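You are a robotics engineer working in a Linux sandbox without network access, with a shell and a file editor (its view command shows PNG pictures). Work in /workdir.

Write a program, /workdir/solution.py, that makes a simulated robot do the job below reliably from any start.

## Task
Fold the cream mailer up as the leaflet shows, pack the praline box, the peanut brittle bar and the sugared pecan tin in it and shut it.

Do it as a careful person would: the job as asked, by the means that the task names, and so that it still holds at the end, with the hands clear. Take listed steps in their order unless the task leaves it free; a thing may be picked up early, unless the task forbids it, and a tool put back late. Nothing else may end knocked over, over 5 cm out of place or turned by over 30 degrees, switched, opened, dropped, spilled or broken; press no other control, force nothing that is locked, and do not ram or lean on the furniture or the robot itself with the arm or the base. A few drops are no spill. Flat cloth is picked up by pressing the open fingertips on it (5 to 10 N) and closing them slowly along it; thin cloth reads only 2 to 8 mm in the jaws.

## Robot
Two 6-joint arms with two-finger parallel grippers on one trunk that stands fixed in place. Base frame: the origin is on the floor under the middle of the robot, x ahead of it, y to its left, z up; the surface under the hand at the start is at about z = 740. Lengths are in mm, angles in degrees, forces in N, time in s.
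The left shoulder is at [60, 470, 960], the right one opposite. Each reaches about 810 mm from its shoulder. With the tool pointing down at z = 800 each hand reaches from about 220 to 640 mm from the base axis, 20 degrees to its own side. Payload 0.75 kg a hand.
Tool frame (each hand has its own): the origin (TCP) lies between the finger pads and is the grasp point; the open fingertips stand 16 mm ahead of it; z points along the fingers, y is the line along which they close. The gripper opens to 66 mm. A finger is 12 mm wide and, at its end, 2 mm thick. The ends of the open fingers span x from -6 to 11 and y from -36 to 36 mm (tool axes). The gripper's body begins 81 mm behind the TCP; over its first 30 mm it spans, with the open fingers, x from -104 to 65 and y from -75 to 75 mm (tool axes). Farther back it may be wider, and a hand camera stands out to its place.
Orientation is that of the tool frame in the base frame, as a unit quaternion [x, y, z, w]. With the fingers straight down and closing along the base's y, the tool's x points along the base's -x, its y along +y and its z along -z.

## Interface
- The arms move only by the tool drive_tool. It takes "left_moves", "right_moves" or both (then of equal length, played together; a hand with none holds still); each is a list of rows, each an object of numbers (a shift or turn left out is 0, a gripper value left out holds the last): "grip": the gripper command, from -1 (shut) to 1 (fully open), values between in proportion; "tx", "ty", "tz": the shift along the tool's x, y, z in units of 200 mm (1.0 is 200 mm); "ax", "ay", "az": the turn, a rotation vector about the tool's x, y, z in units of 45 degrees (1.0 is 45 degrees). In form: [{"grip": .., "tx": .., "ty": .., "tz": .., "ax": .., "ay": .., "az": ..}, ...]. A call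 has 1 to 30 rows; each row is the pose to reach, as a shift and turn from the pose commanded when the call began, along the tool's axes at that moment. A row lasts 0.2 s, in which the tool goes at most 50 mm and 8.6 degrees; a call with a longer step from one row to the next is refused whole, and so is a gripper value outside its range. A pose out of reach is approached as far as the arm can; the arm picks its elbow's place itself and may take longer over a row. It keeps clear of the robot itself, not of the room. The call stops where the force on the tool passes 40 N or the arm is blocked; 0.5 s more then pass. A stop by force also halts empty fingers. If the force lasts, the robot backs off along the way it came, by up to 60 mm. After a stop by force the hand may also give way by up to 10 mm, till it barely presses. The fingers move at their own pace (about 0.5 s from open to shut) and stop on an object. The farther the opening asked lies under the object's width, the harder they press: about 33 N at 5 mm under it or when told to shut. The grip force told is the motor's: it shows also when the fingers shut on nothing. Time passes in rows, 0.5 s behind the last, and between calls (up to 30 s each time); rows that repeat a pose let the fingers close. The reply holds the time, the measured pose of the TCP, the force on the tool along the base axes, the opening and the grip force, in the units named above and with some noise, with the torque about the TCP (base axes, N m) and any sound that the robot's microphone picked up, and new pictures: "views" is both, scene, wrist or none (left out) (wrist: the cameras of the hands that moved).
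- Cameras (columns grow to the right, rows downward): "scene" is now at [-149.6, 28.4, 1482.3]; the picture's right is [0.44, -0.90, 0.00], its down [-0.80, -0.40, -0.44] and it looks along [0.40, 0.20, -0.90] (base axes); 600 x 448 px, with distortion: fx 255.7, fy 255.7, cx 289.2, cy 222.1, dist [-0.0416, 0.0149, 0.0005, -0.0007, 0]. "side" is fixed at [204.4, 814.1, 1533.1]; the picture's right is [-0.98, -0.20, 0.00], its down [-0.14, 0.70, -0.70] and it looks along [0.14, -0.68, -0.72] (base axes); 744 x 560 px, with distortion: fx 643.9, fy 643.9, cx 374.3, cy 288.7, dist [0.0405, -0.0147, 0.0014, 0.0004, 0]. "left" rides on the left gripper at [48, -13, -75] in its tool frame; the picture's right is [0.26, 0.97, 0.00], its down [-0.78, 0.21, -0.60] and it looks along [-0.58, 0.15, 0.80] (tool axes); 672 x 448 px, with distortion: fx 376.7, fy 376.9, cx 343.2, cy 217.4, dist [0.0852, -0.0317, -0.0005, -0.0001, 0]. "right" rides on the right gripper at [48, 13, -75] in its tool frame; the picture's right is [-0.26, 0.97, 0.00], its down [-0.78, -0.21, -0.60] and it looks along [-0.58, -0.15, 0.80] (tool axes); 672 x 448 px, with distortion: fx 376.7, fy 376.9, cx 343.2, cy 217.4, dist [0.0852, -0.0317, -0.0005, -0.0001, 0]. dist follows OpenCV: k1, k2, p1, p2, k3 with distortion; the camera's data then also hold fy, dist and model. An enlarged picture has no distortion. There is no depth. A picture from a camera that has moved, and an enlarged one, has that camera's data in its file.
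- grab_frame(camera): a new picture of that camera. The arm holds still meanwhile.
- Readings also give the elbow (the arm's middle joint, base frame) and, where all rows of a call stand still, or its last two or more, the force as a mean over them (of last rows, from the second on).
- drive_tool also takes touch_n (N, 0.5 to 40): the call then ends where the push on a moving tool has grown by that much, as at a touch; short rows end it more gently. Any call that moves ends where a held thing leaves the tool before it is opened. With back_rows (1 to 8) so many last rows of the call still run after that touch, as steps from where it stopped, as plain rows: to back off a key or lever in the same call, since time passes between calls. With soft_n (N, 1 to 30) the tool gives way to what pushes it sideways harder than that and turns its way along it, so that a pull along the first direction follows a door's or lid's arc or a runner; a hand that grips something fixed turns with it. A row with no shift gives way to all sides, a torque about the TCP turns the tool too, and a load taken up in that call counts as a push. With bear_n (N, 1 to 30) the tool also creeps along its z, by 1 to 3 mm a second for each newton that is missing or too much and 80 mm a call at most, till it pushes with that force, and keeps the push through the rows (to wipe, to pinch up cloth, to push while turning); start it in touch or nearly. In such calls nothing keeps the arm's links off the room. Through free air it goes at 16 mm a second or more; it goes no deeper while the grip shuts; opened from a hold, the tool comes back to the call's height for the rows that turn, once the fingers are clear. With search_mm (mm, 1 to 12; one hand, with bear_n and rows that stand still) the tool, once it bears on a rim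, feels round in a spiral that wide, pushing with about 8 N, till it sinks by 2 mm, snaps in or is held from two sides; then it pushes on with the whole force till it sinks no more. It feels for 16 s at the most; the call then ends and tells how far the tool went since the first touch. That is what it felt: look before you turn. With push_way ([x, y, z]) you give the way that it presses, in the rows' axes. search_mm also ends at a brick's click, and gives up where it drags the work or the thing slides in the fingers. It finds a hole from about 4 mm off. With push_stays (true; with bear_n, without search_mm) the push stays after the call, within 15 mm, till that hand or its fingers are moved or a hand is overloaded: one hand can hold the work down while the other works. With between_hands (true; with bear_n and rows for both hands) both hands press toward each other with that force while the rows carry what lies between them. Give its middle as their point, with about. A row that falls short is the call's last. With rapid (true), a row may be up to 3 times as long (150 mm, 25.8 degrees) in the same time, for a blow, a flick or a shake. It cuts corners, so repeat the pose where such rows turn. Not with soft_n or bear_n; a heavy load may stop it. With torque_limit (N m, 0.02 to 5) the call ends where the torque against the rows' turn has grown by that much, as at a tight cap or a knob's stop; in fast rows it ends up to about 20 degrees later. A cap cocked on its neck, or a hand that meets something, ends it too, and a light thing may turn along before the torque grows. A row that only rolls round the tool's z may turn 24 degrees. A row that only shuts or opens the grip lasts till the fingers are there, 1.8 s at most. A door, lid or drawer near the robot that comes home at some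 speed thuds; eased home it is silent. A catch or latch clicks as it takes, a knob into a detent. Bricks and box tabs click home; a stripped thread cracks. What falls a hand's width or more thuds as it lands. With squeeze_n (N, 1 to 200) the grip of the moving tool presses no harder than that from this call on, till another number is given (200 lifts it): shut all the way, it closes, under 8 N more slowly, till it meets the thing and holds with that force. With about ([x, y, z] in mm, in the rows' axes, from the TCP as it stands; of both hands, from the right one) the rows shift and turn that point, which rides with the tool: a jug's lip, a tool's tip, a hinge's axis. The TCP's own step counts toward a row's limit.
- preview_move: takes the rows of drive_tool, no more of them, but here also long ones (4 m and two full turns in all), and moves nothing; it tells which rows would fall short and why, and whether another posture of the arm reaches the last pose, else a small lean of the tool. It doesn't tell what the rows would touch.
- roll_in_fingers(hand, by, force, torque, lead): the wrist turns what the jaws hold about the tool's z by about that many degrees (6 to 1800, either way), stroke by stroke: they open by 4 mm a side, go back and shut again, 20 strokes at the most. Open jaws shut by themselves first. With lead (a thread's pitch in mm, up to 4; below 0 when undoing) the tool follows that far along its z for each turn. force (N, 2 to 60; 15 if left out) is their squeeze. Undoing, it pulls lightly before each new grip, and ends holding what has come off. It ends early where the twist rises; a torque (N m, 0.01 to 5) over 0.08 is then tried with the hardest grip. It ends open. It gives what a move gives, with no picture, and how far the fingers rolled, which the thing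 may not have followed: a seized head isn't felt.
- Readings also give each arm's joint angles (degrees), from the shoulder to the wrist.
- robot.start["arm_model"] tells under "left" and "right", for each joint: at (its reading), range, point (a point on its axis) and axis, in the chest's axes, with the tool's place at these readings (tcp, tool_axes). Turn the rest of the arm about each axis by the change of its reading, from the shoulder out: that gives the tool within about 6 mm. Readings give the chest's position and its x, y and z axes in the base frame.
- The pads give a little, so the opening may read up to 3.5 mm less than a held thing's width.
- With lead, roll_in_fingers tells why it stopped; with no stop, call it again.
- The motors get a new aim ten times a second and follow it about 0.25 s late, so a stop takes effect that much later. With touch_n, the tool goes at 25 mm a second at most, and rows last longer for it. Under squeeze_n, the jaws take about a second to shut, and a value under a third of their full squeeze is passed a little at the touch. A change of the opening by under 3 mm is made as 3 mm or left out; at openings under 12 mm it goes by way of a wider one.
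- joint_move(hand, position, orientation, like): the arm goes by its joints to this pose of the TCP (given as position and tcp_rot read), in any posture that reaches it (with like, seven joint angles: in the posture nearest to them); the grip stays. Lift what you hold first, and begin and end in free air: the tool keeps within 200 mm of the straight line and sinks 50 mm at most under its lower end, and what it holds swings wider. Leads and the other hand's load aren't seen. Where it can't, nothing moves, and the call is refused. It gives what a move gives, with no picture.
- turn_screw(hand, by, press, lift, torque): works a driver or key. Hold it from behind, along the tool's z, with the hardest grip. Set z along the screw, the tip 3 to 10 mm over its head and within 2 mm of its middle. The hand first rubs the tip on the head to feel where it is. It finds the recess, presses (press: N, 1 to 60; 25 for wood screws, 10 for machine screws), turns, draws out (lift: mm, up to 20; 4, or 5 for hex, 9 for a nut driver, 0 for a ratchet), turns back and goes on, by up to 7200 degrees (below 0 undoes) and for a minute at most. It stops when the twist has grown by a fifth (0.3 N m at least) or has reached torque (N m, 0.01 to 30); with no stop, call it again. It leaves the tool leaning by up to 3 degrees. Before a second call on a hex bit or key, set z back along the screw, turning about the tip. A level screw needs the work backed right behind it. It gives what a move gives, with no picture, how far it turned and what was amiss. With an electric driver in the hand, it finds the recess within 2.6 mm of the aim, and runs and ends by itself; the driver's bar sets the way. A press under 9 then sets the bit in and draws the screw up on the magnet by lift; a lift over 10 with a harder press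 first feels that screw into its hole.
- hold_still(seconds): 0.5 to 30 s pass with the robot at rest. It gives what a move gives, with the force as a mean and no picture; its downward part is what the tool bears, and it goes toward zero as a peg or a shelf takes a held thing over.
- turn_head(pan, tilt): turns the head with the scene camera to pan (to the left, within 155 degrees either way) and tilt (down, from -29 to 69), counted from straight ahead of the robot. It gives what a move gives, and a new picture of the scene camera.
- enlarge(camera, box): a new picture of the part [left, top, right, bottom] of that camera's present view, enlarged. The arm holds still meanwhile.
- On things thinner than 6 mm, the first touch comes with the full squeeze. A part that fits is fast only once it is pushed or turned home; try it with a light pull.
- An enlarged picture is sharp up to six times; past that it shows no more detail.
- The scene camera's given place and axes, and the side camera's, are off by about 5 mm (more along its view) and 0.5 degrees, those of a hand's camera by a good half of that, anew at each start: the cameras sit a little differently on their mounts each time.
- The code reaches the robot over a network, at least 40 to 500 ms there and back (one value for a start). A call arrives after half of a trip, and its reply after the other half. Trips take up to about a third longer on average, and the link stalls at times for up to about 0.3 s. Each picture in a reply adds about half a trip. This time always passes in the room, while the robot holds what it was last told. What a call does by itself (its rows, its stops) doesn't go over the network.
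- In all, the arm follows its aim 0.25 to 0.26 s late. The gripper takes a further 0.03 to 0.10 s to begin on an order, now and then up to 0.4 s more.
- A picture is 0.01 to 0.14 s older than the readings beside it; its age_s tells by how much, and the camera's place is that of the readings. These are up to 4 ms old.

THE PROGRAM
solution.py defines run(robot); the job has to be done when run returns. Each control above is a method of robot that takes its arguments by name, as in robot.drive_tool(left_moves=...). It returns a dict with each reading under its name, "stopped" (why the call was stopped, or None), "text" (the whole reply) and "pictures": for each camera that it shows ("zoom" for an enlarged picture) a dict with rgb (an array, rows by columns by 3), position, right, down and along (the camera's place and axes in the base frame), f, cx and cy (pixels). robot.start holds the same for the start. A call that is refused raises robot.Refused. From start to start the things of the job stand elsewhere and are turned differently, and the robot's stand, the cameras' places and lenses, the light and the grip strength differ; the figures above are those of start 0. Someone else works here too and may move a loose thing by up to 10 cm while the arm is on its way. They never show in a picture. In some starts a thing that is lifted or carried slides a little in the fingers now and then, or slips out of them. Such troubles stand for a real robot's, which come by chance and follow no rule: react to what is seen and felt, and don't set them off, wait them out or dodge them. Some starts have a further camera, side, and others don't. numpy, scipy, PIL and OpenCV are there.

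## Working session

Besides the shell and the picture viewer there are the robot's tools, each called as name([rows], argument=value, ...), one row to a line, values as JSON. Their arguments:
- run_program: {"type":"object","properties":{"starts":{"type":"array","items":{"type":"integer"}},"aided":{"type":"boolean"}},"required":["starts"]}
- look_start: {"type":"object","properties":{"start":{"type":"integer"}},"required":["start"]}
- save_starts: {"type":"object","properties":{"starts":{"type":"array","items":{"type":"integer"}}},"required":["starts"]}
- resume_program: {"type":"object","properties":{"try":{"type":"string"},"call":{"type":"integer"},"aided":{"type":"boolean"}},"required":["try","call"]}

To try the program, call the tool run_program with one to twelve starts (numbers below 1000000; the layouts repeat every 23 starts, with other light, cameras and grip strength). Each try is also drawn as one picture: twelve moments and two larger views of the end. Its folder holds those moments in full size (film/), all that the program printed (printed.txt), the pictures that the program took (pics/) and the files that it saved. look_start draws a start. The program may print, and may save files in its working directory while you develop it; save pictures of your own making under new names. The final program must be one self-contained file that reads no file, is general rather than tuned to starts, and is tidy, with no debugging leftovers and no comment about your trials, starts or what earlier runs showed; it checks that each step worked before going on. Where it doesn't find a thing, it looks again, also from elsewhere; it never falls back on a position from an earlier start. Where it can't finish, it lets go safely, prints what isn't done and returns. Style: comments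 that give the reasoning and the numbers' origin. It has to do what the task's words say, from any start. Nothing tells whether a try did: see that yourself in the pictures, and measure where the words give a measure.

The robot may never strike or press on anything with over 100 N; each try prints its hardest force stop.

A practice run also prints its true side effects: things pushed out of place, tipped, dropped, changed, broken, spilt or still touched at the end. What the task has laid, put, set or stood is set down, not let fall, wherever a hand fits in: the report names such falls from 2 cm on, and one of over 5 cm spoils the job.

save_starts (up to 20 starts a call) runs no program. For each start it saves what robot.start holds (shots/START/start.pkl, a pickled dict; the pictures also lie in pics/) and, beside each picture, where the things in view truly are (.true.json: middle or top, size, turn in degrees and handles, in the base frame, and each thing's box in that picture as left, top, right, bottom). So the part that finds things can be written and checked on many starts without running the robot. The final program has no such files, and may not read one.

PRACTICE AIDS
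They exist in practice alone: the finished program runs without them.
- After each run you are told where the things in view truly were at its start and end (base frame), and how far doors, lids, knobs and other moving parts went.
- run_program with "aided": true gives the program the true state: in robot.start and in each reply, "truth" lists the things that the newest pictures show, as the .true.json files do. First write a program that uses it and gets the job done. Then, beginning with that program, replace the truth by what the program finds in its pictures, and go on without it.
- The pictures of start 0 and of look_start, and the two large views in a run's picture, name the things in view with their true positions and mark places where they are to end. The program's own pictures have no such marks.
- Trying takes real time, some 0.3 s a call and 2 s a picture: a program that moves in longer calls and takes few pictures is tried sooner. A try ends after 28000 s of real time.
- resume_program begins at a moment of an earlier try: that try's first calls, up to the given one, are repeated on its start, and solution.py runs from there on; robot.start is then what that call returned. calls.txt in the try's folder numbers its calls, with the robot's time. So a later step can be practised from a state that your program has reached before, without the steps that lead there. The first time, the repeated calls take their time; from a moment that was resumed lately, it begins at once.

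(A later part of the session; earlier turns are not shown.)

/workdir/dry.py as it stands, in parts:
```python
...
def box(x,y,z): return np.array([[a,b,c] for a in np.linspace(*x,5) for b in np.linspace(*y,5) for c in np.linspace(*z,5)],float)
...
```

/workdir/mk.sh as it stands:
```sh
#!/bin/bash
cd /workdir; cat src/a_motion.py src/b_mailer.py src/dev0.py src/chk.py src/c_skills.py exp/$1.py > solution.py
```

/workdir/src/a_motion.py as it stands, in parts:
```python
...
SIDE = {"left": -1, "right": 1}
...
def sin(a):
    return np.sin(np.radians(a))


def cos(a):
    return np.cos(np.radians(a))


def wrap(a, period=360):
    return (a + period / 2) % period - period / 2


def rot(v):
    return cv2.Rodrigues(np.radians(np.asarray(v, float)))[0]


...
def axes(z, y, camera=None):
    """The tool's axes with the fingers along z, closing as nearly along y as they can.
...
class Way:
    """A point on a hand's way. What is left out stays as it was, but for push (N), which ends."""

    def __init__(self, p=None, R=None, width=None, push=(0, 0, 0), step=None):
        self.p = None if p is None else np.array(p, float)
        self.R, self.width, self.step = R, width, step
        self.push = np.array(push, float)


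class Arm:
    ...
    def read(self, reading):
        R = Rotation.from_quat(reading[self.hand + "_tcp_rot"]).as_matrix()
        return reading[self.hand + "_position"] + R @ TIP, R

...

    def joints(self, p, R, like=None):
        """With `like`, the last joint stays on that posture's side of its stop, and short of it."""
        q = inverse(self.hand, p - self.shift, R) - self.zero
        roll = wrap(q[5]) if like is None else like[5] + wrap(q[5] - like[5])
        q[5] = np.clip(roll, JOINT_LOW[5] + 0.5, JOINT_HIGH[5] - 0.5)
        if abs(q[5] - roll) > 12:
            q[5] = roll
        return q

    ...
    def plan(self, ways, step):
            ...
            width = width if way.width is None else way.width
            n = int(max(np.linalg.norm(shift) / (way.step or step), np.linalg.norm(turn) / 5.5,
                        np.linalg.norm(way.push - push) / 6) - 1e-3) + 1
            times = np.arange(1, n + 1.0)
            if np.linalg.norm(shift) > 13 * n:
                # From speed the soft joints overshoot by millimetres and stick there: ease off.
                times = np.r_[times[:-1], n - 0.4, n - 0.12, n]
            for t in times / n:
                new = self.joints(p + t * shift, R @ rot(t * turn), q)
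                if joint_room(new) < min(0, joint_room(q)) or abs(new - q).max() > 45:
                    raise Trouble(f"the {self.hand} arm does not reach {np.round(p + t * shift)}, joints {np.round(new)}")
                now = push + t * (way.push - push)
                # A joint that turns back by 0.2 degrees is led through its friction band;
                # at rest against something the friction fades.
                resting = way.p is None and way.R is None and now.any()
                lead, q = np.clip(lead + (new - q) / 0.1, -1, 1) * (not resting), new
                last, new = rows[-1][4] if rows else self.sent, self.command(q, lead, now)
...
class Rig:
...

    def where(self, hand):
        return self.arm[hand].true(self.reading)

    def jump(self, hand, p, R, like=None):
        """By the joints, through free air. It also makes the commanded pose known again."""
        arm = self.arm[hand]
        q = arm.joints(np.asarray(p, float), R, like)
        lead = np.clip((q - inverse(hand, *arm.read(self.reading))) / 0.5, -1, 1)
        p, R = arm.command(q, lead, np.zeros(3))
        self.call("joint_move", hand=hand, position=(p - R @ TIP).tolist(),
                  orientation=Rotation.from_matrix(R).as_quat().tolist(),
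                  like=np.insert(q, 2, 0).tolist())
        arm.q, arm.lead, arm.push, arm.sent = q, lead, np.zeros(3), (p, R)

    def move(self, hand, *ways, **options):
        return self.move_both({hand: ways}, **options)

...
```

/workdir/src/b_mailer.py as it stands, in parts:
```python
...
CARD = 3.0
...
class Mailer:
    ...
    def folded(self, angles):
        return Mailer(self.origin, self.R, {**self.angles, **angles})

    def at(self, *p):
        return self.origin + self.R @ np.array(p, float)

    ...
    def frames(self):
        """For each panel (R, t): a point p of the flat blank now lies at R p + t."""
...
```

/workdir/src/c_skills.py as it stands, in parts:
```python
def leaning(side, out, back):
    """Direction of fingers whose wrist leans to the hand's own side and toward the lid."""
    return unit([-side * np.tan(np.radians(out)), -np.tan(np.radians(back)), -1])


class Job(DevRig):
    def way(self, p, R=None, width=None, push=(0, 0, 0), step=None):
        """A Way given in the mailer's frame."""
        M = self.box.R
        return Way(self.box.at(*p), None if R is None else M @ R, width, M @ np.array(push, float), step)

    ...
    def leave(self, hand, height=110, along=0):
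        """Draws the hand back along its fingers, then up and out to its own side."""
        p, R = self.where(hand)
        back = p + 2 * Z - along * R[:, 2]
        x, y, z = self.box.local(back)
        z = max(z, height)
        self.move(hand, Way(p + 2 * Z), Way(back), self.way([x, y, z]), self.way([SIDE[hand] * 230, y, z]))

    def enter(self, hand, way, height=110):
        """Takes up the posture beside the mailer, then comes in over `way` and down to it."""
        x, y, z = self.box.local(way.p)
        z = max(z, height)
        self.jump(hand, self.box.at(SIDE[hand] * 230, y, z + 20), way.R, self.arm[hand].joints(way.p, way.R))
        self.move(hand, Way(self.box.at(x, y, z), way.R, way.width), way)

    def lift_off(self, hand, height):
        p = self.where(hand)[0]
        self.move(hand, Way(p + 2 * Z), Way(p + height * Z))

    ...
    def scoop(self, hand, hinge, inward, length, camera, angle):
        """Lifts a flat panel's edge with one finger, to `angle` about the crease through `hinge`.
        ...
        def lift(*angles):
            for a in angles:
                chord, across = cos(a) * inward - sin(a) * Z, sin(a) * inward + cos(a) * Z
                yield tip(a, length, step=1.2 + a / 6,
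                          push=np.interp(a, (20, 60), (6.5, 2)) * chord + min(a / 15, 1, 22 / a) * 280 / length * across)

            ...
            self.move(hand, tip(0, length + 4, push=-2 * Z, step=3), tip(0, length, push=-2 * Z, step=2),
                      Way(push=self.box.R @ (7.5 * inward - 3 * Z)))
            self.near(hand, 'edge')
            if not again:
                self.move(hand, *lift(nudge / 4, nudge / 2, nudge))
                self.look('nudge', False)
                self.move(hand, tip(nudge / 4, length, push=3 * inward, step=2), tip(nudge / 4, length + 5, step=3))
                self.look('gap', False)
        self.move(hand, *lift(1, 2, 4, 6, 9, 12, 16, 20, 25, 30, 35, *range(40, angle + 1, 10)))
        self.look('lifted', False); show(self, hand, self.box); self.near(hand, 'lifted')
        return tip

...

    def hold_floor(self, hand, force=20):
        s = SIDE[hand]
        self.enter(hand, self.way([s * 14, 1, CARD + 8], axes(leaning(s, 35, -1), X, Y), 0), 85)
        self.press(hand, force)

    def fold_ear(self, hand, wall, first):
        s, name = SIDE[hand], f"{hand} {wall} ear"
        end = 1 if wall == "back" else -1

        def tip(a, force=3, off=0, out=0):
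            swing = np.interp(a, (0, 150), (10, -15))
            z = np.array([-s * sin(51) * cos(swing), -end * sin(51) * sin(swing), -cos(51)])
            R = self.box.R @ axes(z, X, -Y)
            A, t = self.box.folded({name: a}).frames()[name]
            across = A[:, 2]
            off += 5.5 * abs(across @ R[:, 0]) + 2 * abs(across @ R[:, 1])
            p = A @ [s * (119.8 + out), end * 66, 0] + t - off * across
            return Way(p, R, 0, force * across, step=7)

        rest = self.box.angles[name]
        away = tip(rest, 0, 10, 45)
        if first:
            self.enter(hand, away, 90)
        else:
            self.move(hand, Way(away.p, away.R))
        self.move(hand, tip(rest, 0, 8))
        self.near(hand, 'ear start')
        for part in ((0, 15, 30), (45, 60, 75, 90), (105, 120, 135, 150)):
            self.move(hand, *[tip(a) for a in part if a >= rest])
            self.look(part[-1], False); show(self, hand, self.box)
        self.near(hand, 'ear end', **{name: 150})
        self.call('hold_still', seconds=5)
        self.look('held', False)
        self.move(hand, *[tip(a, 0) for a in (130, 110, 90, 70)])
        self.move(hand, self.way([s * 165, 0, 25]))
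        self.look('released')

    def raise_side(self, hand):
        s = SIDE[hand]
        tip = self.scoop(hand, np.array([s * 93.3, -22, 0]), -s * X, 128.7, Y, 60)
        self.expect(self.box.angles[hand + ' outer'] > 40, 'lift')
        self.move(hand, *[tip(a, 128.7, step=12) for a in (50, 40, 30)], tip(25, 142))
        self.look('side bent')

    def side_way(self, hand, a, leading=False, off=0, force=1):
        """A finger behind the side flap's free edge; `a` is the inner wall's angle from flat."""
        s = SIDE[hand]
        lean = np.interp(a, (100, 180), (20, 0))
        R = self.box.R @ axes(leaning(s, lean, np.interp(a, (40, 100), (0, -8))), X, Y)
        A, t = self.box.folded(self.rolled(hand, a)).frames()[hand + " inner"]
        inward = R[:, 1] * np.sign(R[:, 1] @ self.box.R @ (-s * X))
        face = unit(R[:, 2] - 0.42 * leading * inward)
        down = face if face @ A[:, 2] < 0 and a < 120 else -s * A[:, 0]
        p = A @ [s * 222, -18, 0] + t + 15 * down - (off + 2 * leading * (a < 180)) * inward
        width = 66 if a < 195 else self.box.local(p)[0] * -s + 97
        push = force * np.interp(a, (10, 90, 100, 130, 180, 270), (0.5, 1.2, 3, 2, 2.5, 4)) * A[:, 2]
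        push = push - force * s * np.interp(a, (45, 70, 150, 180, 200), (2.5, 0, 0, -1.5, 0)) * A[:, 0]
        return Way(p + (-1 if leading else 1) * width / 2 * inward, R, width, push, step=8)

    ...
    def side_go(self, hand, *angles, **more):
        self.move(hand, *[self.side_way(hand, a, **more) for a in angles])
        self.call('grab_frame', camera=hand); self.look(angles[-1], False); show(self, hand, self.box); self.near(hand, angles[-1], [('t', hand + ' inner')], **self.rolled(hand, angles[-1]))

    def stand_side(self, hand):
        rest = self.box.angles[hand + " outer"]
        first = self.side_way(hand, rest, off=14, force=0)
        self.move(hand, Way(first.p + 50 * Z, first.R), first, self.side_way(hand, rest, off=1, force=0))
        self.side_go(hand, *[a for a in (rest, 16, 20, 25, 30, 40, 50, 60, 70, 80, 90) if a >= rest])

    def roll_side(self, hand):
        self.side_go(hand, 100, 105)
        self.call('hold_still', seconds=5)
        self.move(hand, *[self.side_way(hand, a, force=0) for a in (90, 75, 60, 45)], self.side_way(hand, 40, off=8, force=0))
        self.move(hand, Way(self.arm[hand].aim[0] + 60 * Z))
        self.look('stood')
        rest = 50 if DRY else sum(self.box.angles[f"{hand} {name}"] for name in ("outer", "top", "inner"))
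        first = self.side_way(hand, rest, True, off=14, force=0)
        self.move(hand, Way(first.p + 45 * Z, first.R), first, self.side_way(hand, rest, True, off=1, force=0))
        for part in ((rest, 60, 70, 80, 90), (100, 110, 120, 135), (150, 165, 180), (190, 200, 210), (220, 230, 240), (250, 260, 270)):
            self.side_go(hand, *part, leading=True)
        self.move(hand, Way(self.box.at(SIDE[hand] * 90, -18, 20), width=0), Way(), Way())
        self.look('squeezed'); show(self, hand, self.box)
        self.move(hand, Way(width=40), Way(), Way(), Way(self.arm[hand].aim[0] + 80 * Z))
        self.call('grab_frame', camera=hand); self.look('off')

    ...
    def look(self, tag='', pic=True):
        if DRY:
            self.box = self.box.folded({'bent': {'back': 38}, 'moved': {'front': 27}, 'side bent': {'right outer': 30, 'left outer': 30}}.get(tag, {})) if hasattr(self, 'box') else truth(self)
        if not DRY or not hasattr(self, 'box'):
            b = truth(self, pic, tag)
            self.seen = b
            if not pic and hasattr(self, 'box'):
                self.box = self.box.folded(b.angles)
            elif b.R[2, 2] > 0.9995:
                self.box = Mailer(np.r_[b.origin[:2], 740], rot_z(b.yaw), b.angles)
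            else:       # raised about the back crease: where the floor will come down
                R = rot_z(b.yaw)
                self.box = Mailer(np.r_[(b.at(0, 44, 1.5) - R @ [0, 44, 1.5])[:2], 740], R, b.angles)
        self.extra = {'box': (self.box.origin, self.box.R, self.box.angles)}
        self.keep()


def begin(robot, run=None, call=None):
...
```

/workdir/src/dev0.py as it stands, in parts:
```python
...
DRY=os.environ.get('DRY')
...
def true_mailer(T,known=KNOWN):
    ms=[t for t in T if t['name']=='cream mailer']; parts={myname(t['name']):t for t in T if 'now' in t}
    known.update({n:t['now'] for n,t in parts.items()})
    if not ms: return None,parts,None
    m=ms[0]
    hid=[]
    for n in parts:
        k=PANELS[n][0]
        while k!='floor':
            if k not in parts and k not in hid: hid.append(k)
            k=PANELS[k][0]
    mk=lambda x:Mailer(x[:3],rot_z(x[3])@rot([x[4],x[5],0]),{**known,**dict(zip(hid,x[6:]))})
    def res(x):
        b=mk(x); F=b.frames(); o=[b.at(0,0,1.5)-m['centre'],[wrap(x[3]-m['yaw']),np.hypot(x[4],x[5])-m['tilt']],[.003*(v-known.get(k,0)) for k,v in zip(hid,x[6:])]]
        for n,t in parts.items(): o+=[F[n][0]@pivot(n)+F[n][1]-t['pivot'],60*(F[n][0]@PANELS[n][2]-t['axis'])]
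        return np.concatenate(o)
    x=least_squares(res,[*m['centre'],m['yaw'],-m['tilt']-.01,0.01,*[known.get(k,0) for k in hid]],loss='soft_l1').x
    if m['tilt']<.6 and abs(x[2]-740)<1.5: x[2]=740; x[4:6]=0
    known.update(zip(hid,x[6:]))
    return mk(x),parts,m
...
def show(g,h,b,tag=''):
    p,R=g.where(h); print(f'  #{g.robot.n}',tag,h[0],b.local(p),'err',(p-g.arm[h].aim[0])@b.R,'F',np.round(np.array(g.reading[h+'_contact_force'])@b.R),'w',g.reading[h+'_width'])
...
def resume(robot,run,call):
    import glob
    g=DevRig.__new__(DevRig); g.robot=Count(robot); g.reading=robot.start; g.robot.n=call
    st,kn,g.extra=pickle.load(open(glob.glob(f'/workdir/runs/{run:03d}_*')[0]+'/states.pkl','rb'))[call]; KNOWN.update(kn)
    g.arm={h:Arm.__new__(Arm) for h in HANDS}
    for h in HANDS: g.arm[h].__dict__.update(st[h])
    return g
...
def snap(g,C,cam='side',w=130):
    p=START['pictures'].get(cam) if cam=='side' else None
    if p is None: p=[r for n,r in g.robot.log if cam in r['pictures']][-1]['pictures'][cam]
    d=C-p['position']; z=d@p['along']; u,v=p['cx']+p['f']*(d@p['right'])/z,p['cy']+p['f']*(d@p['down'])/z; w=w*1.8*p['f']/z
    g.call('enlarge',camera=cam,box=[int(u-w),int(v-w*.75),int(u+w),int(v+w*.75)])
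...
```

resume_program(try="045_start4", call=273, aided=true)

```text
start 4: the program ran to its end; ended at 376 s after 52 calls; force stops 0; side effects: none; picture: runs/049_start4/film.png
truly, at the start (base frame, mm): cream mailer middle [353.0, -24.0, 741.0], turned -94.0 degrees; praline box middle [559.0, 249.0, 748.0], turned 8.0 degrees; cream mailer inside top [357.0, -25.0, 743.0], turned -94.0 degrees; peanut brittle bar middle [391.0, -324.0, 748.0], turned 33.0 degrees; sugared pecan tin middle [629.0, -235.0, 748.0], turned 49.0 degrees; cream mailer right outer wall middle [345.0, -149.0, 741.0], turned to -0.0 degrees (shut 90.0, open 0.0); cream mailer right wall top middle [343.0, -184.0, 741.0], turned to -0.0 degrees (shut 90.0, open 0.0); cream mailer right front ear middle [273.0, -128.0, 741.0], turned to -0.0 degrees (shut 90.0, open 0.0); cream mailer right inner wall middle [341.0, -218.0, 741.0], turned to -0.0 degrees (shut 90.0, open 0.0); cream mailer right back ear middle [420.0, -138.0, 741.0], turned to 0.0 degrees (shut 90.0, open 0.0); cream mailer left front ear middle [287.0, 89.0, 741.0], turned to -0.0 degrees (shut 90.0, open 0.0); cream mailer front wall middle [278.0, -20.0, 741.0], turned to -0.0 degrees (shut 90.0, open 0.0); cream mailer left outer wall middle [361.0, 100.0, 741.0], turned to -0.0 degrees (shut 90.0, open 0.0); cream mailer left wall top middle [363.0, 135.0, 741.0], turned to -0.0 degrees (shut 90.0, open 0.0); cream mailer back wall middle [429.0, -29.0, 741.0], turned to -0.0 degrees (shut 90.0, open 0.0); cream mailer left inner wall middle [366.0, 169.0, 741.0], turned to -0.0 degrees (shut 90.0, open 0.0)
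truly, at the end (base frame, mm): cream mailer middle [372.0, -6.0, 741.0], turned -93.0 degrees; praline box middle [559.0, 249.0, 748.0], turned 8.0 degrees; cream mailer inside top [376.0, -6.0, 743.0], turned -93.0 degrees; peanut brittle bar middle [391.0, -324.0, 748.0], turned 33.0 degrees; sugared pecan tin middle [629.0, -235.0, 748.0], turned 49.0 degrees; cream mailer right wall top middle [367.0, -96.0, 804.0], turned to 94.8 degrees (shut 90.0, open 0.0); cream mailer front wall middle [327.0, -3.0, 773.0], turned to 88.4 degrees (shut 90.0, open 0.0); cream mailer back wall middle [428.0, -9.0, 771.0], turned to 66.7 degrees (shut 90.0, open 0.0); cream mailer right inner wall middle [367.0, -92.0, 773.0], turned to 84.6 degrees (shut 90.0, open 0.0); cream mailer right outer wall middle [367.0, -99.0, 773.0], turned to 89.5 degrees (shut 90.0, open 0.0); cream mailer right back ear middle [405.0, -98.0, 776.0], turned to 89.2 degrees (shut 90.0, open 0.0); cream mailer left front ear middle [333.0, 105.0, 771.0], turned to -1.1 degrees (shut 90.0, open 0.0); cream mailer right lid wing middle [451.0, -115.0, 838.0], turned to 0.1 degrees (shut 90.0, open 0.0); cream mailer left back ear middle [434.0, 100.0, 769.0], turned to -1.1 degrees (shut 90.0, open 0.0); cream mailer left outer wall middle [379.0, 119.0, 742.0], turned to 0.1 degrees (shut 90.0, open 0.0); cream mailer lid middle [457.0, -11.0, 839.0], turned to 0.6 degrees (shut 90.0, open 0.0)
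truly, parts that move: cream mailer right outer wall turns from 90 (shut) to 0 (open) degrees: -0 at the start, -0 to 90.4 on the way, 89.5 at the end; cream mailer right wall top turns from 90 (shut) to 0 (open) degrees: -0 at the start, -0 to 94.9 on the way, 94.8 at the end; cream mailer right front ear turns from 90 (shut) to 0 (open) degrees: -0 at the start, -0 to 89.9 on the way, 89.3 at the end; cream mailer right inner wall turns from 90 (shut) to 0 (open) degrees: -0 at the start, -0 to 98.7 on the way, 84.6 at the end; cream mailer right back ear turns from 90 (shut) to 0 (open) degrees: 0 at the start, 0 to 89.9 on the way, 89.2 at the end; cream mailer left front ear turns from 90 (shut) to 0 (open) degrees: -0 at the start, -1.1 to -0 on the way, -1.1 at the end; cream mailer front wall turns from 90 (shut) to 0 (open) degrees: -0 at the start, -0 to 88.4 on the way, 88.4 at the end; cream mailer left outer wall turns from 90 (shut) to 0 (open) degrees: -0 at the start, -0 to 0.2 on the way, 0.1 at the end
  #278 sq t347 [371.9  -7. ] -93.0  f=83 b=67 ro=89 rT=87 ri=79 rfe=89 rbe=89
  #278  r [ 85.6 -18.9  25.1] err [-3.9 -0.9  0.1] F [-9.  5. -0.] w 20.0
   total 88.9 86.8 78.6 9.7
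  #283 8 t349 [371.9  -6.9] -93.0  f=83 b=67 ro=89 rT=83 ri=84 rfe=89 rbe=89
  #283  r [ 86.5 -18.8  25.4] err [1.  0.  0.4] F [ 2. -1.  6.] w 18.1
   total 88.9 83.2 83.9 9.7
  #288 14 t352 [371.9  -7. ] -93.0  f=83 b=67 ro=89 rT=83 ri=85 rfe=89 rbe=89
  #288  r [ 86.6 -18.8  25.4] err [1.1 0.1 0.3] F [ 1. -0. 12.] w 18.1
   total 89.0 82.7 84.7 9.6
  #293 20 t354 [371.9  -7. ] -93.0  f=83 b=67 ro=89 rT=82 ri=86 rfe=89 rbe=89
  #293  r [ 86.6 -18.7  25.2] err [1.1 0.2 0.1] F [ 1. -0. 16.] w 17.8
   total 89.2 81.5 86.2 9.8
  #298 26 t356 [371.9  -6.9] -93.0  f=83 b=67 ro=89 rT=80 ri=88 rfe=89 rbe=89
  #298  r [ 86.8 -18.9  23.1] err [ 1.3  0.  -2. ] F [-0.  2. 18.] w 17.8
   total 89.0 80.5 88.0 9.7
    300 heard: click
  #303 off t360 [372.1  -6.4] -93.2  f=88 b=67 ro=90 rT=80 ri=99 rfe=89 rbe=89
  #303  r [ 89.7 -18.3  90.4] err [-1.3 -0.3  0.4] F [ 0. -1. -3.] w 30.3
   total 89.6 80.5 98.7 0.1
  #312 top t365 [372.1  -6.3] -93.2  f=88 b=67 ro=90 rT=83 ri=96 rfe~89 rbe=89
  #312  r [85.9 -5.7 64.9] err [ 1.1 -0.9 -0.1] F [-0.  0.  6.] w 0.0
   total 89.6 83.1 96.2 23.5
  #317 top t367 [372.   -6.3] -93.2  f=88 b=67 ro=90 rT=95 ri=84 rfe~89 rbe=89
  #317  r [85.8 -5.6 63.4] err [ 1.  -0.9 -1.6] F [ 1.  0. 16.] w 0.0
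   total 89.6 94.9 84.5 23.8
  #325 free t375 [372.  -6.] -93.2  f=88 b=67 ro=90 rT=95 ri=85 rfe~89 rbe=89
  #325  r [84.6 -4.7 96. ] err [-1.2  0.9  2.6] F [-1.  0. -3.] w 0.0
   total 89.5 94.8 84.6 23.6
```

```bash
cd /workdir
python3 - <<'E'
s=open('src/a_motion.py').read()
s=s.replace("""        if abs(q[5] - roll) > 12:
            q[5] = roll
""","""        if abs(q[5] - roll) > 12 and not loose:
            q[5] = roll
""").replace("def joints(self, p, R, like=None):","def joints(self, p, R, like=None, loose=False):")
s=s.replace("self.joints(p + t * shift, R @ rot(t * turn), q)","self.joints(p + t * shift, R @ rot(t * turn), q, way.loose)")
s=s.replace("push=(0, 0, 0), step=None):\n        self.p = None","push=(0, 0, 0), step=None, loose=False):\n        self.loose = loose\n        self.p = None")
s=s.replace("q = arm.joints(np.asarray(p, float), R, like)","q = arm.joints(np.asarray(p, float), R, like, True)")
open('src/a_motion.py','w').write(s)
s=open('src/c_skills.py').read()
s=s.replace("self.way([x, y, z]), self.way([SIDE[hand] * 230, y, z]))","self.way([x, y, z]), Way(self.box.at(SIDE[hand] * 230, y, z), loose=True))")
s=s.replace("self.move(hand, Way(self.box.at(x, y, z), way.R, way.width), way)","self.move(hand, Way(self.box.at(x, y, z), way.R, way.width, loose=True), way)")
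a=s.index("    def hold_floor("); b=s.index("    def fold_ear(")
s=s[:a]+'''    def hold_wall(self, hand):
        s, rest = SIDE[hand], self.box.angles['front']

        def grip(a, r, width, **more):
            R = rot((90 - a) * X) @ axes(leaning(s, 20, 0), Y, -s * X)
            return self.way(np.array([s * 45, -44, CARD / 2]) + (r - 36) * 0.36 * s * X + r * (sin(a) * Z - cos(a) * Y), R, width, **more)

        self.enter(hand, grip(rest, 75, 36), 90)
        self.move(hand, grip(rest, 36, 36), Way(width=0), Way(), Way(), grip(89, 36, 0, step=3))
        self.move(hand, Way(self.where(hand)[0], push=-14 * Z))
        self.look('wall held', False); show(self, hand, self.box)

    def let_go(self, hand):
        self.move(hand, Way(self.where(hand)[0]), Way(width=30), Way(), Way())
        self.leave(hand, 100, 45)

'''+s[b:]
a=s.index("    def raise_side("); b=s.index("    def side_way(")
s=s[:a]+'''    def raise_side(self, hand):
        s = SIDE[hand]
        tip = self.scoop(hand, np.array([s * 93.3, -22, 0]), -s * X, 128.7, Y, 30)
        self.move(hand, *[tip(a, 128.7, step=12) for a in (20, 12)], tip(10, 142))
        self.look('side bent')

'''+s[b:]
s=s.replace("*lift(1, 2, 4, 6, 9, 12, 16, 20, 25, 30, 35, *range(40, angle + 1, 10))","*lift(*[a for a in (1, 2, 4, 6, 9, 12, 16, 20, 25, 30, 35, 40, 50, 60, 70, 80) if a <= angle])")
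s=s.replace("np.interp(a, (20, 60), (6.5, 2)) * chord","np.interp(a, (20, 60) if abs(inward[1]) > 0.5 else (8, 25), (6.5, 2 if abs(inward[1]) > 0.5 else 3.5)) * chord")
s=s.replace("self.move(hand, Way(first.p + 50 * Z, first.R), first, self.side_way(hand, rest, off=1, force=0))","self.move(hand, Way(first.p, first.R), self.side_way(hand, rest, off=1, force=0))")
s=s.replace("'right outer': 30, 'left outer': 30","'right outer': 12, 'left outer': 12")
a=s.index("        for part in ((rest, 60, 70"); b=s.index("    def where(")
s=s[:a]+'''        for part in ((rest, 60, 70, 80, 90), (100, 110, 120, 135, 150, 165, 180), (190, 200, 210, 220, 230, 240)):
            self.side_go(hand, *part, leading=True)
        self.move(hand, Way(self.box.at(SIDE[hand] * 85, -18, 25), width=0, step=2), Way(), Way(), Way(), squeeze_n=12)
        self.look('light', False); show(self, hand, self.box)
        self.move(hand, Way(self.where(hand)[0] + 2 * SIDE[hand] * self.box.R[:, 0], push=-18 * Z), Way(push=-18 * Z))
        self.look('down', False); show(self, hand, self.box)
        self.move(hand, Way(push=-18 * Z), Way(push=-18 * Z), Way(push=-18 * Z), squeeze_n=200)
        self.look('squeezed'); show(self, hand, self.box)

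'''+s[b:]
s=s.replace("""            return Way(p, R, 0, force * across, step=7)
""","""            inward = np.interp(a, (80, 120), (0, 1)) * (across @ self.box.R[:, 1]) * self.box.R[:, 1]
            return Way(p, R, 0, force * (across - inward), step=7)
""").replace("A, t = self.box.folded({name: a}).frames()[name]","A, t = self.box.folded({name: a, wall: np.interp(a, (0, 90), (self.box.angles[wall], 90))}).frames()[name]").replace("(105, 120, 135, 150)):\n            self.move(hand, *[tip(a) for a in part if a >= rest])","(105, 120, 135, 145)):\n            self.move(hand, *[tip(a) for a in part if a >= rest])")
open('src/c_skills.py','w').write(s)
E
cat > exp/e23.py <<'E'
def run(robot):
    g=begin(robot,49,325)
    g.look()
    g.leave('right',110); g.leave('left',110,30)
    g.hold_wall('right')
    g.fold_ear('left','back',True); g.fold_ear('left','front',False)
    g.lift_off('left',60)
    g.raise_side('left'); g.stand_side('left'); g.roll_side('left')
    g.let_go('right'); g.let_go('left'); g.look('done')
    snap(g,g.box.at(0,0,60),w=110)
E
./mk.sh e23; python3 dry.py 2>&1 | tail -30
```

```text
near ear start l f-1/lbe 2, t-1/lbe -3, t+1/lbe 4 q [ 24.  50.  87.  66.  57. -20.] | other f-1/f 0, t-1/f -2, f+1/f 1, t+1/f 0
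near ear end l  q [ 38.  40. 108. 107.  33. -71.] | other f-1/f 0, t-1/f -2, f+1/f 1, t+1/f 0
near ear start l  q [ 37.  32. 129. 118.  40. -84.] | other f-1/f 0, t-1/f -2, f+1/f 1, t+1/f 0
near ear end l t-1/lfe 3, t+1/lfe 3 q [ 35.  43. 100.  75.  51. -20.] | other f-1/f 0, t-1/f -2, f+1/f 1, t+1/f 0
near edge l t-1/li 0 q [  37.   29.  113.   23.   33. -166.] | other f-1/f 0, t-1/f -2, f+1/f 1, t+1/f 0
near edge l t-1/li 0 q [  37.   29.  113.   23.   33. -166.] | other f-1/f 0, t-1/f -2, f+1/f 1, t+1/f 0
near lifted l  q [  39.   22.  109.   17.   43. -157.] | other f-1/f 0, t-1/f -2, f+1/f 1, t+1/f 0
near 90 l  q [  50.   24.   95.   12.   44. -142.] | other f-1/f 0, t-1/f -2, f+1/f 1, t+1/f 0
near 105 l  q [  52.   25.   92.    8.   45. -138.] | other f-1/f 0, t-1/f -2, f+1/f 1, t+1/f 0
near 90 l  q [  43.   19.  107.   17.   38. -154.] | other f-1/f 0, t-1/f -2, f+1/f 1, t+1/f 0
near 180 l  q [  56.   35.   85.   -9.   56. -123.] | other f-1/f 0, t-1/f -2, f+1/f 1, t+1/f 0
near 240 l f-1/lo 5, f-1/lfe 4, t-1/lo 2, f+1/f 3 q [  55.   39.   87.   -9.   50. -123.] | other f-1/f 0, t-1/f -2, f+1/f 1, t+1/f 0
dry ok
```

resume_program(try="049_start4", call=325, aided=true)

```text
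start 4: the program ran to its end; ended at 520 s after 107 calls; force stops 0; side effects: none; picture: runs/050_start4/film.png
truly, at the start (base frame, mm): cream mailer middle [353.0, -24.0, 741.0], turned -94.0 degrees; praline box middle [559.0, 249.0, 748.0], turned 8.0 degrees; cream mailer inside top [357.0, -25.0, 743.0], turned -94.0 degrees; peanut brittle bar middle [391.0, -324.0, 748.0], turned 33.0 degrees; sugared pecan tin middle [629.0, -235.0, 748.0], turned 49.0 degrees; cream mailer right outer wall middle [345.0, -149.0, 741.0], turned to -0.0 degrees (shut 90.0, open 0.0); cream mailer right wall top middle [343.0, -184.0, 741.0], turned to -0.0 degrees (shut 90.0, open 0.0); cream mailer right front ear middle [273.0, -128.0, 741.0], turned to -0.0 degrees (shut 90.0, open 0.0); cream mailer right inner wall middle [341.0, -218.0, 741.0], turned to -0.0 degrees (shut 90.0, open 0.0); cream mailer right back ear middle [420.0, -138.0, 741.0], turned to 0.0 degrees (shut 90.0, open 0.0); cream mailer left front ear middle [287.0, 89.0, 741.0], turned to -0.0 degrees (shut 90.0, open 0.0); cream mailer front wall middle [278.0, -20.0, 741.0], turned to -0.0 degrees (shut 90.0, open 0.0); cream mailer left outer wall middle [361.0, 100.0, 741.0], turned to -0.0 degrees (shut 90.0, open 0.0); cream mailer left wall top middle [363.0, 135.0, 741.0], turned to -0.0 degrees (shut 90.0, open 0.0); cream mailer back wall middle [429.0, -29.0, 741.0], turned to -0.0 degrees (shut 90.0, open 0.0); cream mailer left inner wall middle [366.0, 169.0, 741.0], turned to -0.0 degrees (shut 90.0, open 0.0)
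truly, at the end (base frame, mm): cream mailer middle [375.0, -4.0, 741.0], turned -94.0 degrees; praline box middle [559.0, 249.0, 748.0], turned 8.0 degrees; cream mailer inside top [379.0, -5.0, 743.0], turned -94.0 degrees; peanut brittle bar middle [391.0, -324.0, 748.0], turned 33.0 degrees; sugared pecan tin middle [629.0, -235.0, 748.0], turned 49.0 degrees; cream mailer left inner wall middle [386.0, 168.0, 803.0], turned to -0.4 degrees (shut 90.0, open 0.0); cream mailer left wall top middle [384.0, 141.0, 782.0], turned to -0.7 degrees (shut 90.0, open 0.0); cream mailer left outer wall middle [382.0, 114.0, 761.0], turned to 37.8 degrees (shut 90.0, open 0.0); cream mailer left lid wing middle [455.0, 95.0, 842.0], turned to 0.0 degrees (shut 90.0, open 0.0); cream mailer right wall top middle [369.0, -94.0, 804.0], turned to 94.7 degrees (shut 90.0, open 0.0); cream mailer left front ear middle [356.0, 87.0, 771.0], turned to 88.9 degrees (shut 90.0, open 0.0); cream mailer left back ear middle [415.0, 86.0, 775.0], turned to 82.1 degrees (shut 90.0, open 0.0); cream mailer right outer wall middle [369.0, -98.0, 773.0], turned to 89.6 degrees (shut 90.0, open 0.0); cream mailer right inner wall middle [369.0, -91.0, 773.0], turned to 84.6 degrees (shut 90.0, open 0.0); cream mailer right lid wing middle [441.0, -113.0, 842.0], turned to 0.1 degrees (shut 90.0, open 0.0); cream mailer right back ear middle [403.0, -97.0, 776.0], turned to 89.2 degrees (shut 90.0, open 0.0)
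truly, parts that move: cream mailer right outer wall turns from 90 (shut) to 0 (open) degrees: -0 at the start, -0 to 90.4 on the way, 89.6 at the end; cream mailer right wall top turns from 90 (shut) to 0 (open) degrees: -0 at the start, -0 to 94.9 on the way, 94.7 at the end; cream mailer right front ear turns from 90 (shut) to 0 (open) degrees: -0 at the start, -0 to 89.9 on the way, 89.3 at the end; cream mailer right inner wall turns from 90 (shut) to 0 (open) degrees: -0 at the start, -0 to 98.7 on the way, 84.6 at the end; cream mailer right back ear turns from 90 (shut) to 0 (open) degrees: 0 at the start, 0 to 89.9 on the way, 89.2 at the end; cream mailer left front ear turns from 90 (shut) to 0 (open) degrees: -0 at the start, -1.1 to 155.9 on the way, 88.9 at the end; cream mailer front wall turns from 90 (shut) to 0 (open) degrees: -0 at the start, -0 to 90.5 on the way, 90.5 at the end; cream mailer left outer wall turns from 90 (shut) to 0 (open) degrees: -0 at the start, -0 to 83.5 on the way, 37.8 at the end
.1] err [0.2 0.3 0.6] F [-4. -5.  3.] w 0.0
  #364 145 t430 [373.   -4.8] -93.2  f=90 b=73 lfe=140 lbe=82 ro=90 rT=95 ri=85 rfe~89 rbe=89
  #364  l [-69.1 -17.6  25.3] err [-0.3  4.1  1.8] F [-3. -4.  3.] w 0.0
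  #365 held t436 [373.   -4.5] -93.3  f=90 b=73 lfe=141 lbe=82 ro=90 rT=95 ri=85 rfe~89 rbe=89
  #370 released t440 [373.   -4.4] -93.3  f=90 b=73 lfe=82 lbe=82 ro=90 rT=95 ri=85 rfe~89 rbe=89
z 0.8
  #381 nudge t452 [373.   -4.4] -93.3  f=90 b=73 lo=2 lfe=82 lbe=82 ro=90 rT=95 ri=85 rfe~89 rbe=89
  #383 gap t454 [373.9  -4.9] -93.6  f=90 b=73 lfe=82 lbe=82 ro=90 rT=95 ri=85 rfe~89 rbe=89
  #387 lifted t461 [374.1  -5. ] -93.9  f=90 b=73 lo=21 lT=11 li=10 lfe=82 lbe=82 ro=90 rT=95 ri=85 rfe~89 rbe=89
  #387  l [-170.7  -22.3   72.9] err [ 2.2 -0.3 -0. ] F [-2. -0. -4.] w 65.9
  #390 side bent t464 [374.2  -5. ] -93.9  f=90 b=73 lo=5 lfe=82 lbe=82 ro=90 rT=95 ri=85 rfe~89 rbe=89
  #395 90 t472 [374.5  -5.1] -93.9  f=90 b=73 lo~804 lT=8 li=7 lfe=89 lbe~82 ro=90 rT=95 ri=85 rfe=89 rbe=89
  #395  l [-63.2 -19.1 126.9] err [0.6 0.2 0.6] F [-6. -6.  0.] w 65.9
  #398 105 t474 [374.7  -5. ] -93.9  f=90 b=73 lo~810 lT=8 li=7 lfe=90 lbe~82 ro=90 rT=95 ri=85 rfe=89 rbe=89
  #398  l [-48.4 -20.  125.3] err [ 2.2 -0.5  1. ] F [-6. -4.  0.] w 65.9
  #404 stood t486 [374.8  -5.1] -93.9  f=90 b=73 lo~769 lfe~90 lbe~82 ro=90 rT=95 ri=85 rfe=89 rbe=89
  #409 90 t496 [374.8  -4.7] -93.7  f=90 b~73 lo=38 lfe=89 lbe~82 ro=90 rT=95 ri=85 rfe=89 rbe=89
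  #409  l [-126.   -14.6  103.8] err [2.5 0.3 0.3] F [-4. -4.  0.] w 65.9
  #412 180 t499 [374.8  -4.6] -93.6  f=90 b~74 lo=38 lfe=89 lbe=82 ro=90 rT=95 ri=85 rfe=89 rbe=89
  #412  l [-74.9 -20.4  65.2] err [ 0.9 -2.4 -2.1] F [-6. -5.  1.] w 65.9
  #415 240 t502 [374.8  -4.5] -93.6  f=90 b=73 lo=38 lfe=89 lbe=82 ro=90 rT=95 ri=85 rfe~89 rbe=89
  #415  l [-86.5 -17.7  21.5] err [-6.3  0.3 -5.2] F [2. 2. 2.] w 33.7
  #417 light t504 [374.8  -4.5] -93.6  f=90 b~74 lo=38 lfe=96 lbe=82 ro=90 rT=95 ri=85 rfe~89 rbe=89
  #417  l [-86.2 -16.8  25.2] err [-1.2  1.2  0.2] F [4. 4. 0.] w 4.1
  #419 down t506 [374.8  -4.5] -93.6  f=90 b~73 lo=38 lfe=90 lbe=82 ro=90 rT=95 ri=85 rfe~89 rbe=89
  #419  l [-89.  -16.7  24.9] err [-0.9  0.1 -0.3] F [-0.  1. 14.] w 2.2
  #422 squeezed t507 [374.8  -4.5] -93.6  f=90 b~73 lo=38 lfe=90 lbe=82 ro=90 rT=95 ri=85 rfe~89 rbe=89
  #422  l [-88.6 -16.2  24.8] err [-1.   0.1 -0.4] F [-1. -1. 16.] w 1.9
  #431 done t520 [374.7  -4.4] -93.6  f~91 b~73 lo=38 lfe=89 lbe=82 ro=90 rT=95 ri=85 rfe~89 rbe=89
```

```bash
cd /workdir && head -22 runs/050_start4/printed.txt | cut -c1-110; python3 - <<'E'
s=open('/workdir/src/dev0.py').read()
s=s.replace("    known.update(zip(hid,x[6:]))","    x[6:]=wrap(x[6:]-60)+60; known.update(zip(hid,x[6:]))")
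s=s.replace("KNOWN.update(kn)","KNOWN.update({k:wrap(v-60)+60 for k,v in kn.items()})")
open('/workdir/src/dev0.py','w').write(s)
s=open('/workdir/src/c_skills.py').read()
a=s.index("    def roll_side(");b=s.index("        rest = 50 if DRY")
body=s[a:b].split('\n',1)[1]
s=s[:a].rstrip('\n')+'\n'+body+"\n    def roll_side(self, hand):\n"+s[b:]
s=s.replace("self.side_go(hand, 100, 105)","self.side_go(hand, 100, 110)")
s=s.replace("((rest, 60, 70, 80, 90),","([rest] + [a for a in (45, 52, 60, 70, 80, 90) if a > rest],")
open('/workdir/src/c_skills.py','w').write(s)
E
cat > exp/e23.py <<'E'
def run(robot):
    g=begin(robot,50,404)
    g.look(); g.box=g.box.folded({'left outer':38,'left top':0,'left inner':0})
    g.roll_side('left')
    g.let_go('right'); g.let_go('left'); g.look('done')
    snap(g,g.box.at(0,0,60),w=110)
E
./mk.sh e23; python3 dry.py 2>&1 | tail -4
```

```text
  #326  t376 [372.  -6.] -93.2  f=88 b=67 ro=90 rT=95 ri=85 rfe~89 rbe=89
  #337 wall held t395 [372.2  -5. ] -92.8  f=89 b=67 ro=90 rT=95 ri=85 rfe~89 rbe=89
  #337  r [ 43.7 -44.2  37.8] err [-0.   0.5 -0.1] F [ 5. -2. 16.] w 1.9
  #344 30 t406 [372.1  -4.9] -92.8 tilt1 f=90 b~73 lbe=28 ro=90 rT=95 ri=85 rfe~89 rbe=89
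  #344  l [-119.9   41.3   24.8] err [-0.6 -0.  -0.3] F [ 2.  8. -5.] w 0.0
  #346 90 t408 [372.3  -4.9] -92.7 tilt1 f=90 b~73 lbe=92 ro=90 rT=95 ri=85 rfe~89 rbe=89
  #346  l [-92.4  14.8  24. ] err [0.2 0.8 0.5] F [1. 4. 0.] w 0.0
  #348 145 t410 [372.3  -4.9] -92.7  f=90 b=73 lbe=140 ro=90 rT=95 ri=85 rfe~89 rbe=89
  #348  l [-66.1  19.4  24.1] err [ 2.7 -2.3  0.6] F [-4. -5.  3.] w 0.0
  #349 held t416 [372.3  -4.6] -92.8  f=90 b=73 lbe=141 ro=90 rT=95 ri=85 rfe~89 rbe=89
  #354 released t420 [372.3  -4.5] -92.8  f=90 b=73 lbe=82 ro=90 rT=95 ri=85 rfe~89 rbe=89
  #360 30 t426 [373.   -4.9] -93.2  f=90 b=73 lfe=32 lbe=82 ro=90 rT=95 ri=85 rfe~89 rbe=89
  #360  l [-119.8  -33.5   23.8] err [-0.7  1.4  0.3] F [-3. -6.  2.] w 0.0
  #362 90 t428 [372.9  -4.9] -93.2  f=90 b~73 lfe=90 lbe=82 ro=90 rT=95 ri=85 rfe~89 rbe=89
  #362  l [-92.3 -13.7  24.1] err [0.2 0.3 0.6] F [-4. -5.  3.] w 0.0
  #364 145 t430 [373.   -4.8] -93.2  f=90 b=73 lfe=140 lbe=82 ro=90 rT=95 ri=85 rfe~89 rbe=89
  #364  l [-69.1 -17.6  25.3] err [-0.3  4.1  1.8] F [-3. -4.  3.] w 0.0
  #365 held t436 [373.   -4.5] -93.3  f=90 b=73 lfe=141 lbe=82 ro=90 rT=95 ri=85 rfe~89 rbe=89
  #370 released t440 [373.   -4.4] -93.3  f=90 b=73 lfe=82 lbe=82 ro=90 rT=95 ri=85 rfe~89 rbe=89
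z 0.8
  #381 nudge t452 [373.   -4.4] -93.3  f=90 b=73 lo=2 lfe=82 lbe=82 ro=90 rT=95 ri=85 rfe~89 rbe=89
  #383 gap t454 [373.9  -4.9] -93.6  f=90 b=73 lfe=82 lbe=82 ro=90 rT=95 ri=85 rfe~89 rbe=89
near 90 l  q [  43.   20.  107.   17.   39. -155.] | other f-1/f 3, t-1/f 1, f+1/f -2, t+1/f -4
near 180 l  q [  55.   35.   85.   -9.   56. -124.] | other f-1/f 3, t-1/f 1, f+1/f -2, t+1/f -4
near 240 l f-1/lo 5, t-1/lo 2, f+1/f 1 q [  55.   39.   87.   -9.   51. -124.] | other f-1/f 3, t-1/f 1, f+1/f -2, t+1/f -4
dry ok
```

resume_program(try="050_start4", call=404, aided=true)

```text
start 4: the program ran to its end; ended at 520 s after 29 calls; force stops 0; side effects: gift box left side is still touched; gift box left inner is still touched; gift box front is still touched; picture: runs/051_start4/film.png
truly, at the start (base frame, mm): cream mailer middle [353.0, -24.0, 741.0], turned -94.0 degrees; praline box middle [559.0, 249.0, 748.0], turned 8.0 degrees; cream mailer inside top [357.0, -25.0, 743.0], turned -94.0 degrees; peanut brittle bar middle [391.0, -324.0, 748.0], turned 33.0 degrees; sugared pecan tin middle [629.0, -235.0, 748.0], turned 49.0 degrees; cream mailer right outer wall middle [345.0, -149.0, 741.0], turned to -0.0 degrees (shut 90.0, open 0.0); cream mailer right wall top middle [343.0, -184.0, 741.0], turned to -0.0 degrees (shut 90.0, open 0.0); cream mailer right front ear middle [273.0, -128.0, 741.0], turned to -0.0 degrees (shut 90.0, open 0.0); cream mailer right inner wall middle [341.0, -218.0, 741.0], turned to -0.0 degrees (shut 90.0, open 0.0); cream mailer right back ear middle [420.0, -138.0, 741.0], turned to 0.0 degrees (shut 90.0, open 0.0); cream mailer left front ear middle [287.0, 89.0, 741.0], turned to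 -0.0 degrees (shut 90.0, open 0.0); cream mailer front wall middle [278.0, -20.0, 741.0], turned to -0.0 degrees (shut 90.0, open 0.0); cream mailer left outer wall middle [361.0, 100.0, 741.0], turned to -0.0 degrees (shut 90.0, open 0.0); cream mailer left wall top middle [363.0, 135.0, 741.0], turned to -0.0 degrees (shut 90.0, open 0.0); cream mailer back wall middle [429.0, -29.0, 741.0], turned to -0.0 degrees (shut 90.0, open 0.0); cream mailer left inner wall middle [366.0, 169.0, 741.0], turned to -0.0 degrees (shut 90.0, open 0.0)
truly, at the end (base frame, mm): cream mailer middle [360.0, 160.0, 780.0], turned -101.0 degrees; praline box middle [559.0, 249.0, 748.0], turned 8.0 degrees; cream mailer inside top [365.0, 159.0, 780.0], turned -101.0 degrees; peanut brittle bar middle [391.0, -324.0, 748.0], turned 33.0 degrees; sugared pecan tin middle [629.0, -235.0, 748.0], turned 49.0 degrees; cream mailer left front ear middle [358.0, 238.0, 840.0], turned to 89.1 degrees (shut 90.0, open 0.0); cream mailer left wall top middle [390.0, 226.0, 865.0], turned to 81.0 degrees (shut 90.0, open 0.0); cream mailer left inner wall middle [381.0, 214.0, 837.0], turned to 65.8 degrees (shut 90.0, open 0.0); cream mailer left outer wall middle [384.0, 239.0, 836.0], turned to 87.7 degrees (shut 90.0, open 0.0); cream mailer left back ear middle [417.0, 231.0, 829.0], turned to 88.5 degrees (shut 90.0, open 0.0); cream mailer front wall middle [324.0, 155.0, 820.0], turned to 89.5 degrees (shut 90.0, open 0.0); cream mailer left lid wing middle [471.0, 218.0, 884.0], turned to 0.0 degrees (shut 90.0, open 0.0); cream mailer back wall middle [418.0, 145.0, 794.0], turned to 73.3 degrees (shut 90.0, open 0.0); cream mailer lid middle [453.0, 120.0, 854.0], turned to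 0.3 degrees (shut 90.0, open 0.0); cream mailer right inner wall middle [352.0, 69.0, 784.0], turned to 84.8 degrees (shut 90.0, open 0.0); cream mailer right wall top middle [357.0, 55.0, 811.0], turned to 94.5 degrees (shut 90.0, open 0.0)
truly, parts that move: cream mailer right outer wall turns from 90 (shut) to 0 (open) degrees: -0 at the start, -0 to 89.6 on the way, 89.5 at the end; cream mailer right wall top turns from 90 (shut) to 0 (open) degrees: -0 at the start, -0 to 94.8 on the way, 94.5 at the end; cream mailer right front ear turns from 90 (shut) to 0 (open) degrees: -0 at the start, -0 to 89.3 on the way, 89.3 at the end; cream mailer right inner wall turns from 90 (shut) to 0 (open) degrees: -0 at the start, -0 to 84.8 on the way, 84.8 at the end; cream mailer right back ear turns from 90 (shut) to 0 (open) degrees: 0 at the start, 0 to 89.2 on the way, 89.2 at the end; cream mailer left front ear turns from 90 (shut) to 0 (open) degrees: -0 at the start, -1.1 to 141.2 on the way, 89.1 at the end; cream mailer front wall turns from 90 (shut) to 0 (open) degrees: -0 at the start, -0 to 90.4 on the way, 89.5 at the end; cream mailer left outer wall turns from 90 (shut) to 0 (open) degrees: -0 at the start, -0 to 90.4 on the way, 87.7 at the end
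  #405  t486 [374.8  -5. ] -93.9  f=90 b=73 lo~50 lfe~90 lbe~82 ro=90 rT=95 ri=85 rfe~89 rbe=89
  #410 90 t494 [374.7  -4.9] -93.8  f=90 b~73 lo=87 lT=4 li=3 lfe=89 lbe~82 ro=90 rT=95 ri=85 rfe=89 rbe=89
  #410  l [-128.3  -15.6  104.1] err [ 0.2 -0.7  0.6] F [-5. -4.  1.] w 65.9
  #413 180 t497 [374.7  -4.9] -93.8  f=90 b~73 lo=90 lT=78 li=12 lfe=90 lbe=90 ro=90 rT=95 ri=85 rfe=89 rbe=89
  #413  l [-75.7 -17.1  66.6] err [ 0.1  0.9 -0.7] F [-6. -4.  1.] w 65.9
  #416 240 t500 [374.9  -4.9] -93.8  f=90 b=73 lo=89 lT=99 li=56 lfe=89 lbe=89 ro=90 rT=95 ri=85 rfe~89 rbe=89
  #416  l [-82.8 -17.9  25.6] err [-2.7  0.1 -1.2] F [3. 1. 4.] w 34.0
  #418 light t502 [374.8  -4.6] -93.8  f=90 b=73 lo=89 lT=95 li=68 lfe=89 lbe=89 ro=90 rT=95 ri=85 rfe~89 rbe=89
  #418  l [-83.3 -18.3  24.9] err [ 1.7 -0.3 -0.1] F [7. 5. 0.] w 21.5
  #420 down t504 [374.9  -4.5] -93.6  f=90 b=73 lo=89 lT=94 li=69 lfe=89 lbe=89 ro=90 rT=95 ri=85 rfe~89 rbe=89
  #420  l [-83.8 -18.2  24.9] err [1.5 0.1 0. ] F [ 0.  2. 13.] w 21.1
  #423 squeezed t506 [374.9  -4.5] -93.6  f=90 b=73 lo=89 lT=92 li=72 lfe=89 lbe=89 ro=90 rT=95 ri=85 rfe~89 rbe=89
  #423  l [-83.4 -17.7  24.8] err [ 1.4  0.2 -0.1] F [ 0.  0. 14.] w 20.0
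  #432 done t520 [360.2 160.9] -100.9 tilt23 f=90 b=73 lo=88 lT=81 li=66 lfe=89 lbe=88 ro~90 rT=94 ri=85 rfe~89 rbe~89
```

```bash
cd /workdir
python3 - <<'E'
s=open('/workdir/src/c_skills.py').read()
a=s.index("        self.move(hand, Way(self.box.at(SIDE[hand] * 85, -18, 25)"); b=s.index("    def where(")
s=s[:a]+'''        self.lock_side(hand)

    def lock_side(self, hand):
        out = SIDE[hand] * self.box.R[:, 0]
        self.side_go(hand, 250, 260, 270, leading=True)
        self.move(hand, Way(self.where(hand)[0], width=0, push=3 * out), *[Way(push=3 * out)] * 3)
        self.look('squeezed', False); show(self, hand, self.box)
        p = self.where(hand)[0]
        for squeeze, force in ((12, 18), (12, 26), (18, 32)):
            self.move(hand, *[Way(p, push=7 * out - force * Z)] * 4, squeeze_n=squeeze)
            self.look(f'down {force}', False); show(self, hand, self.box); print(self.reading[hand + '_grasp_force'])
        self.move(hand, Way(self.where(hand)[0]))
        self.move(hand, Way(width=40), Way(), Way(), squeeze_n=200)

'''+s[b:]
open('/workdir/src/c_skills.py','w').write(s)
E
cat > exp/e23.py <<'E'
def run(robot):
    g=begin(robot,51,416)
    g.lock_side('left')
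    g.look('open')
    if g.box.angles['left inner']<75 and not DRY: return
    g.let_go('left'); g.let_go('right'); g.look('done')
    snap(g,g.box.at(0,0,60),w=110)
E
./mk.sh e23; python3 dry.py 2>&1 | tail -4
```

```text
near 270 l f-1/lo 5, t-1/lo 2, f+1/f 0, f+1/li 2, t+1/lfe 4 q [  54.   38.   90.   -9.   48. -124.] | other f-1/f 3, t-1/f 1, f+1/f -2, t+1/f -4
dry ok
```

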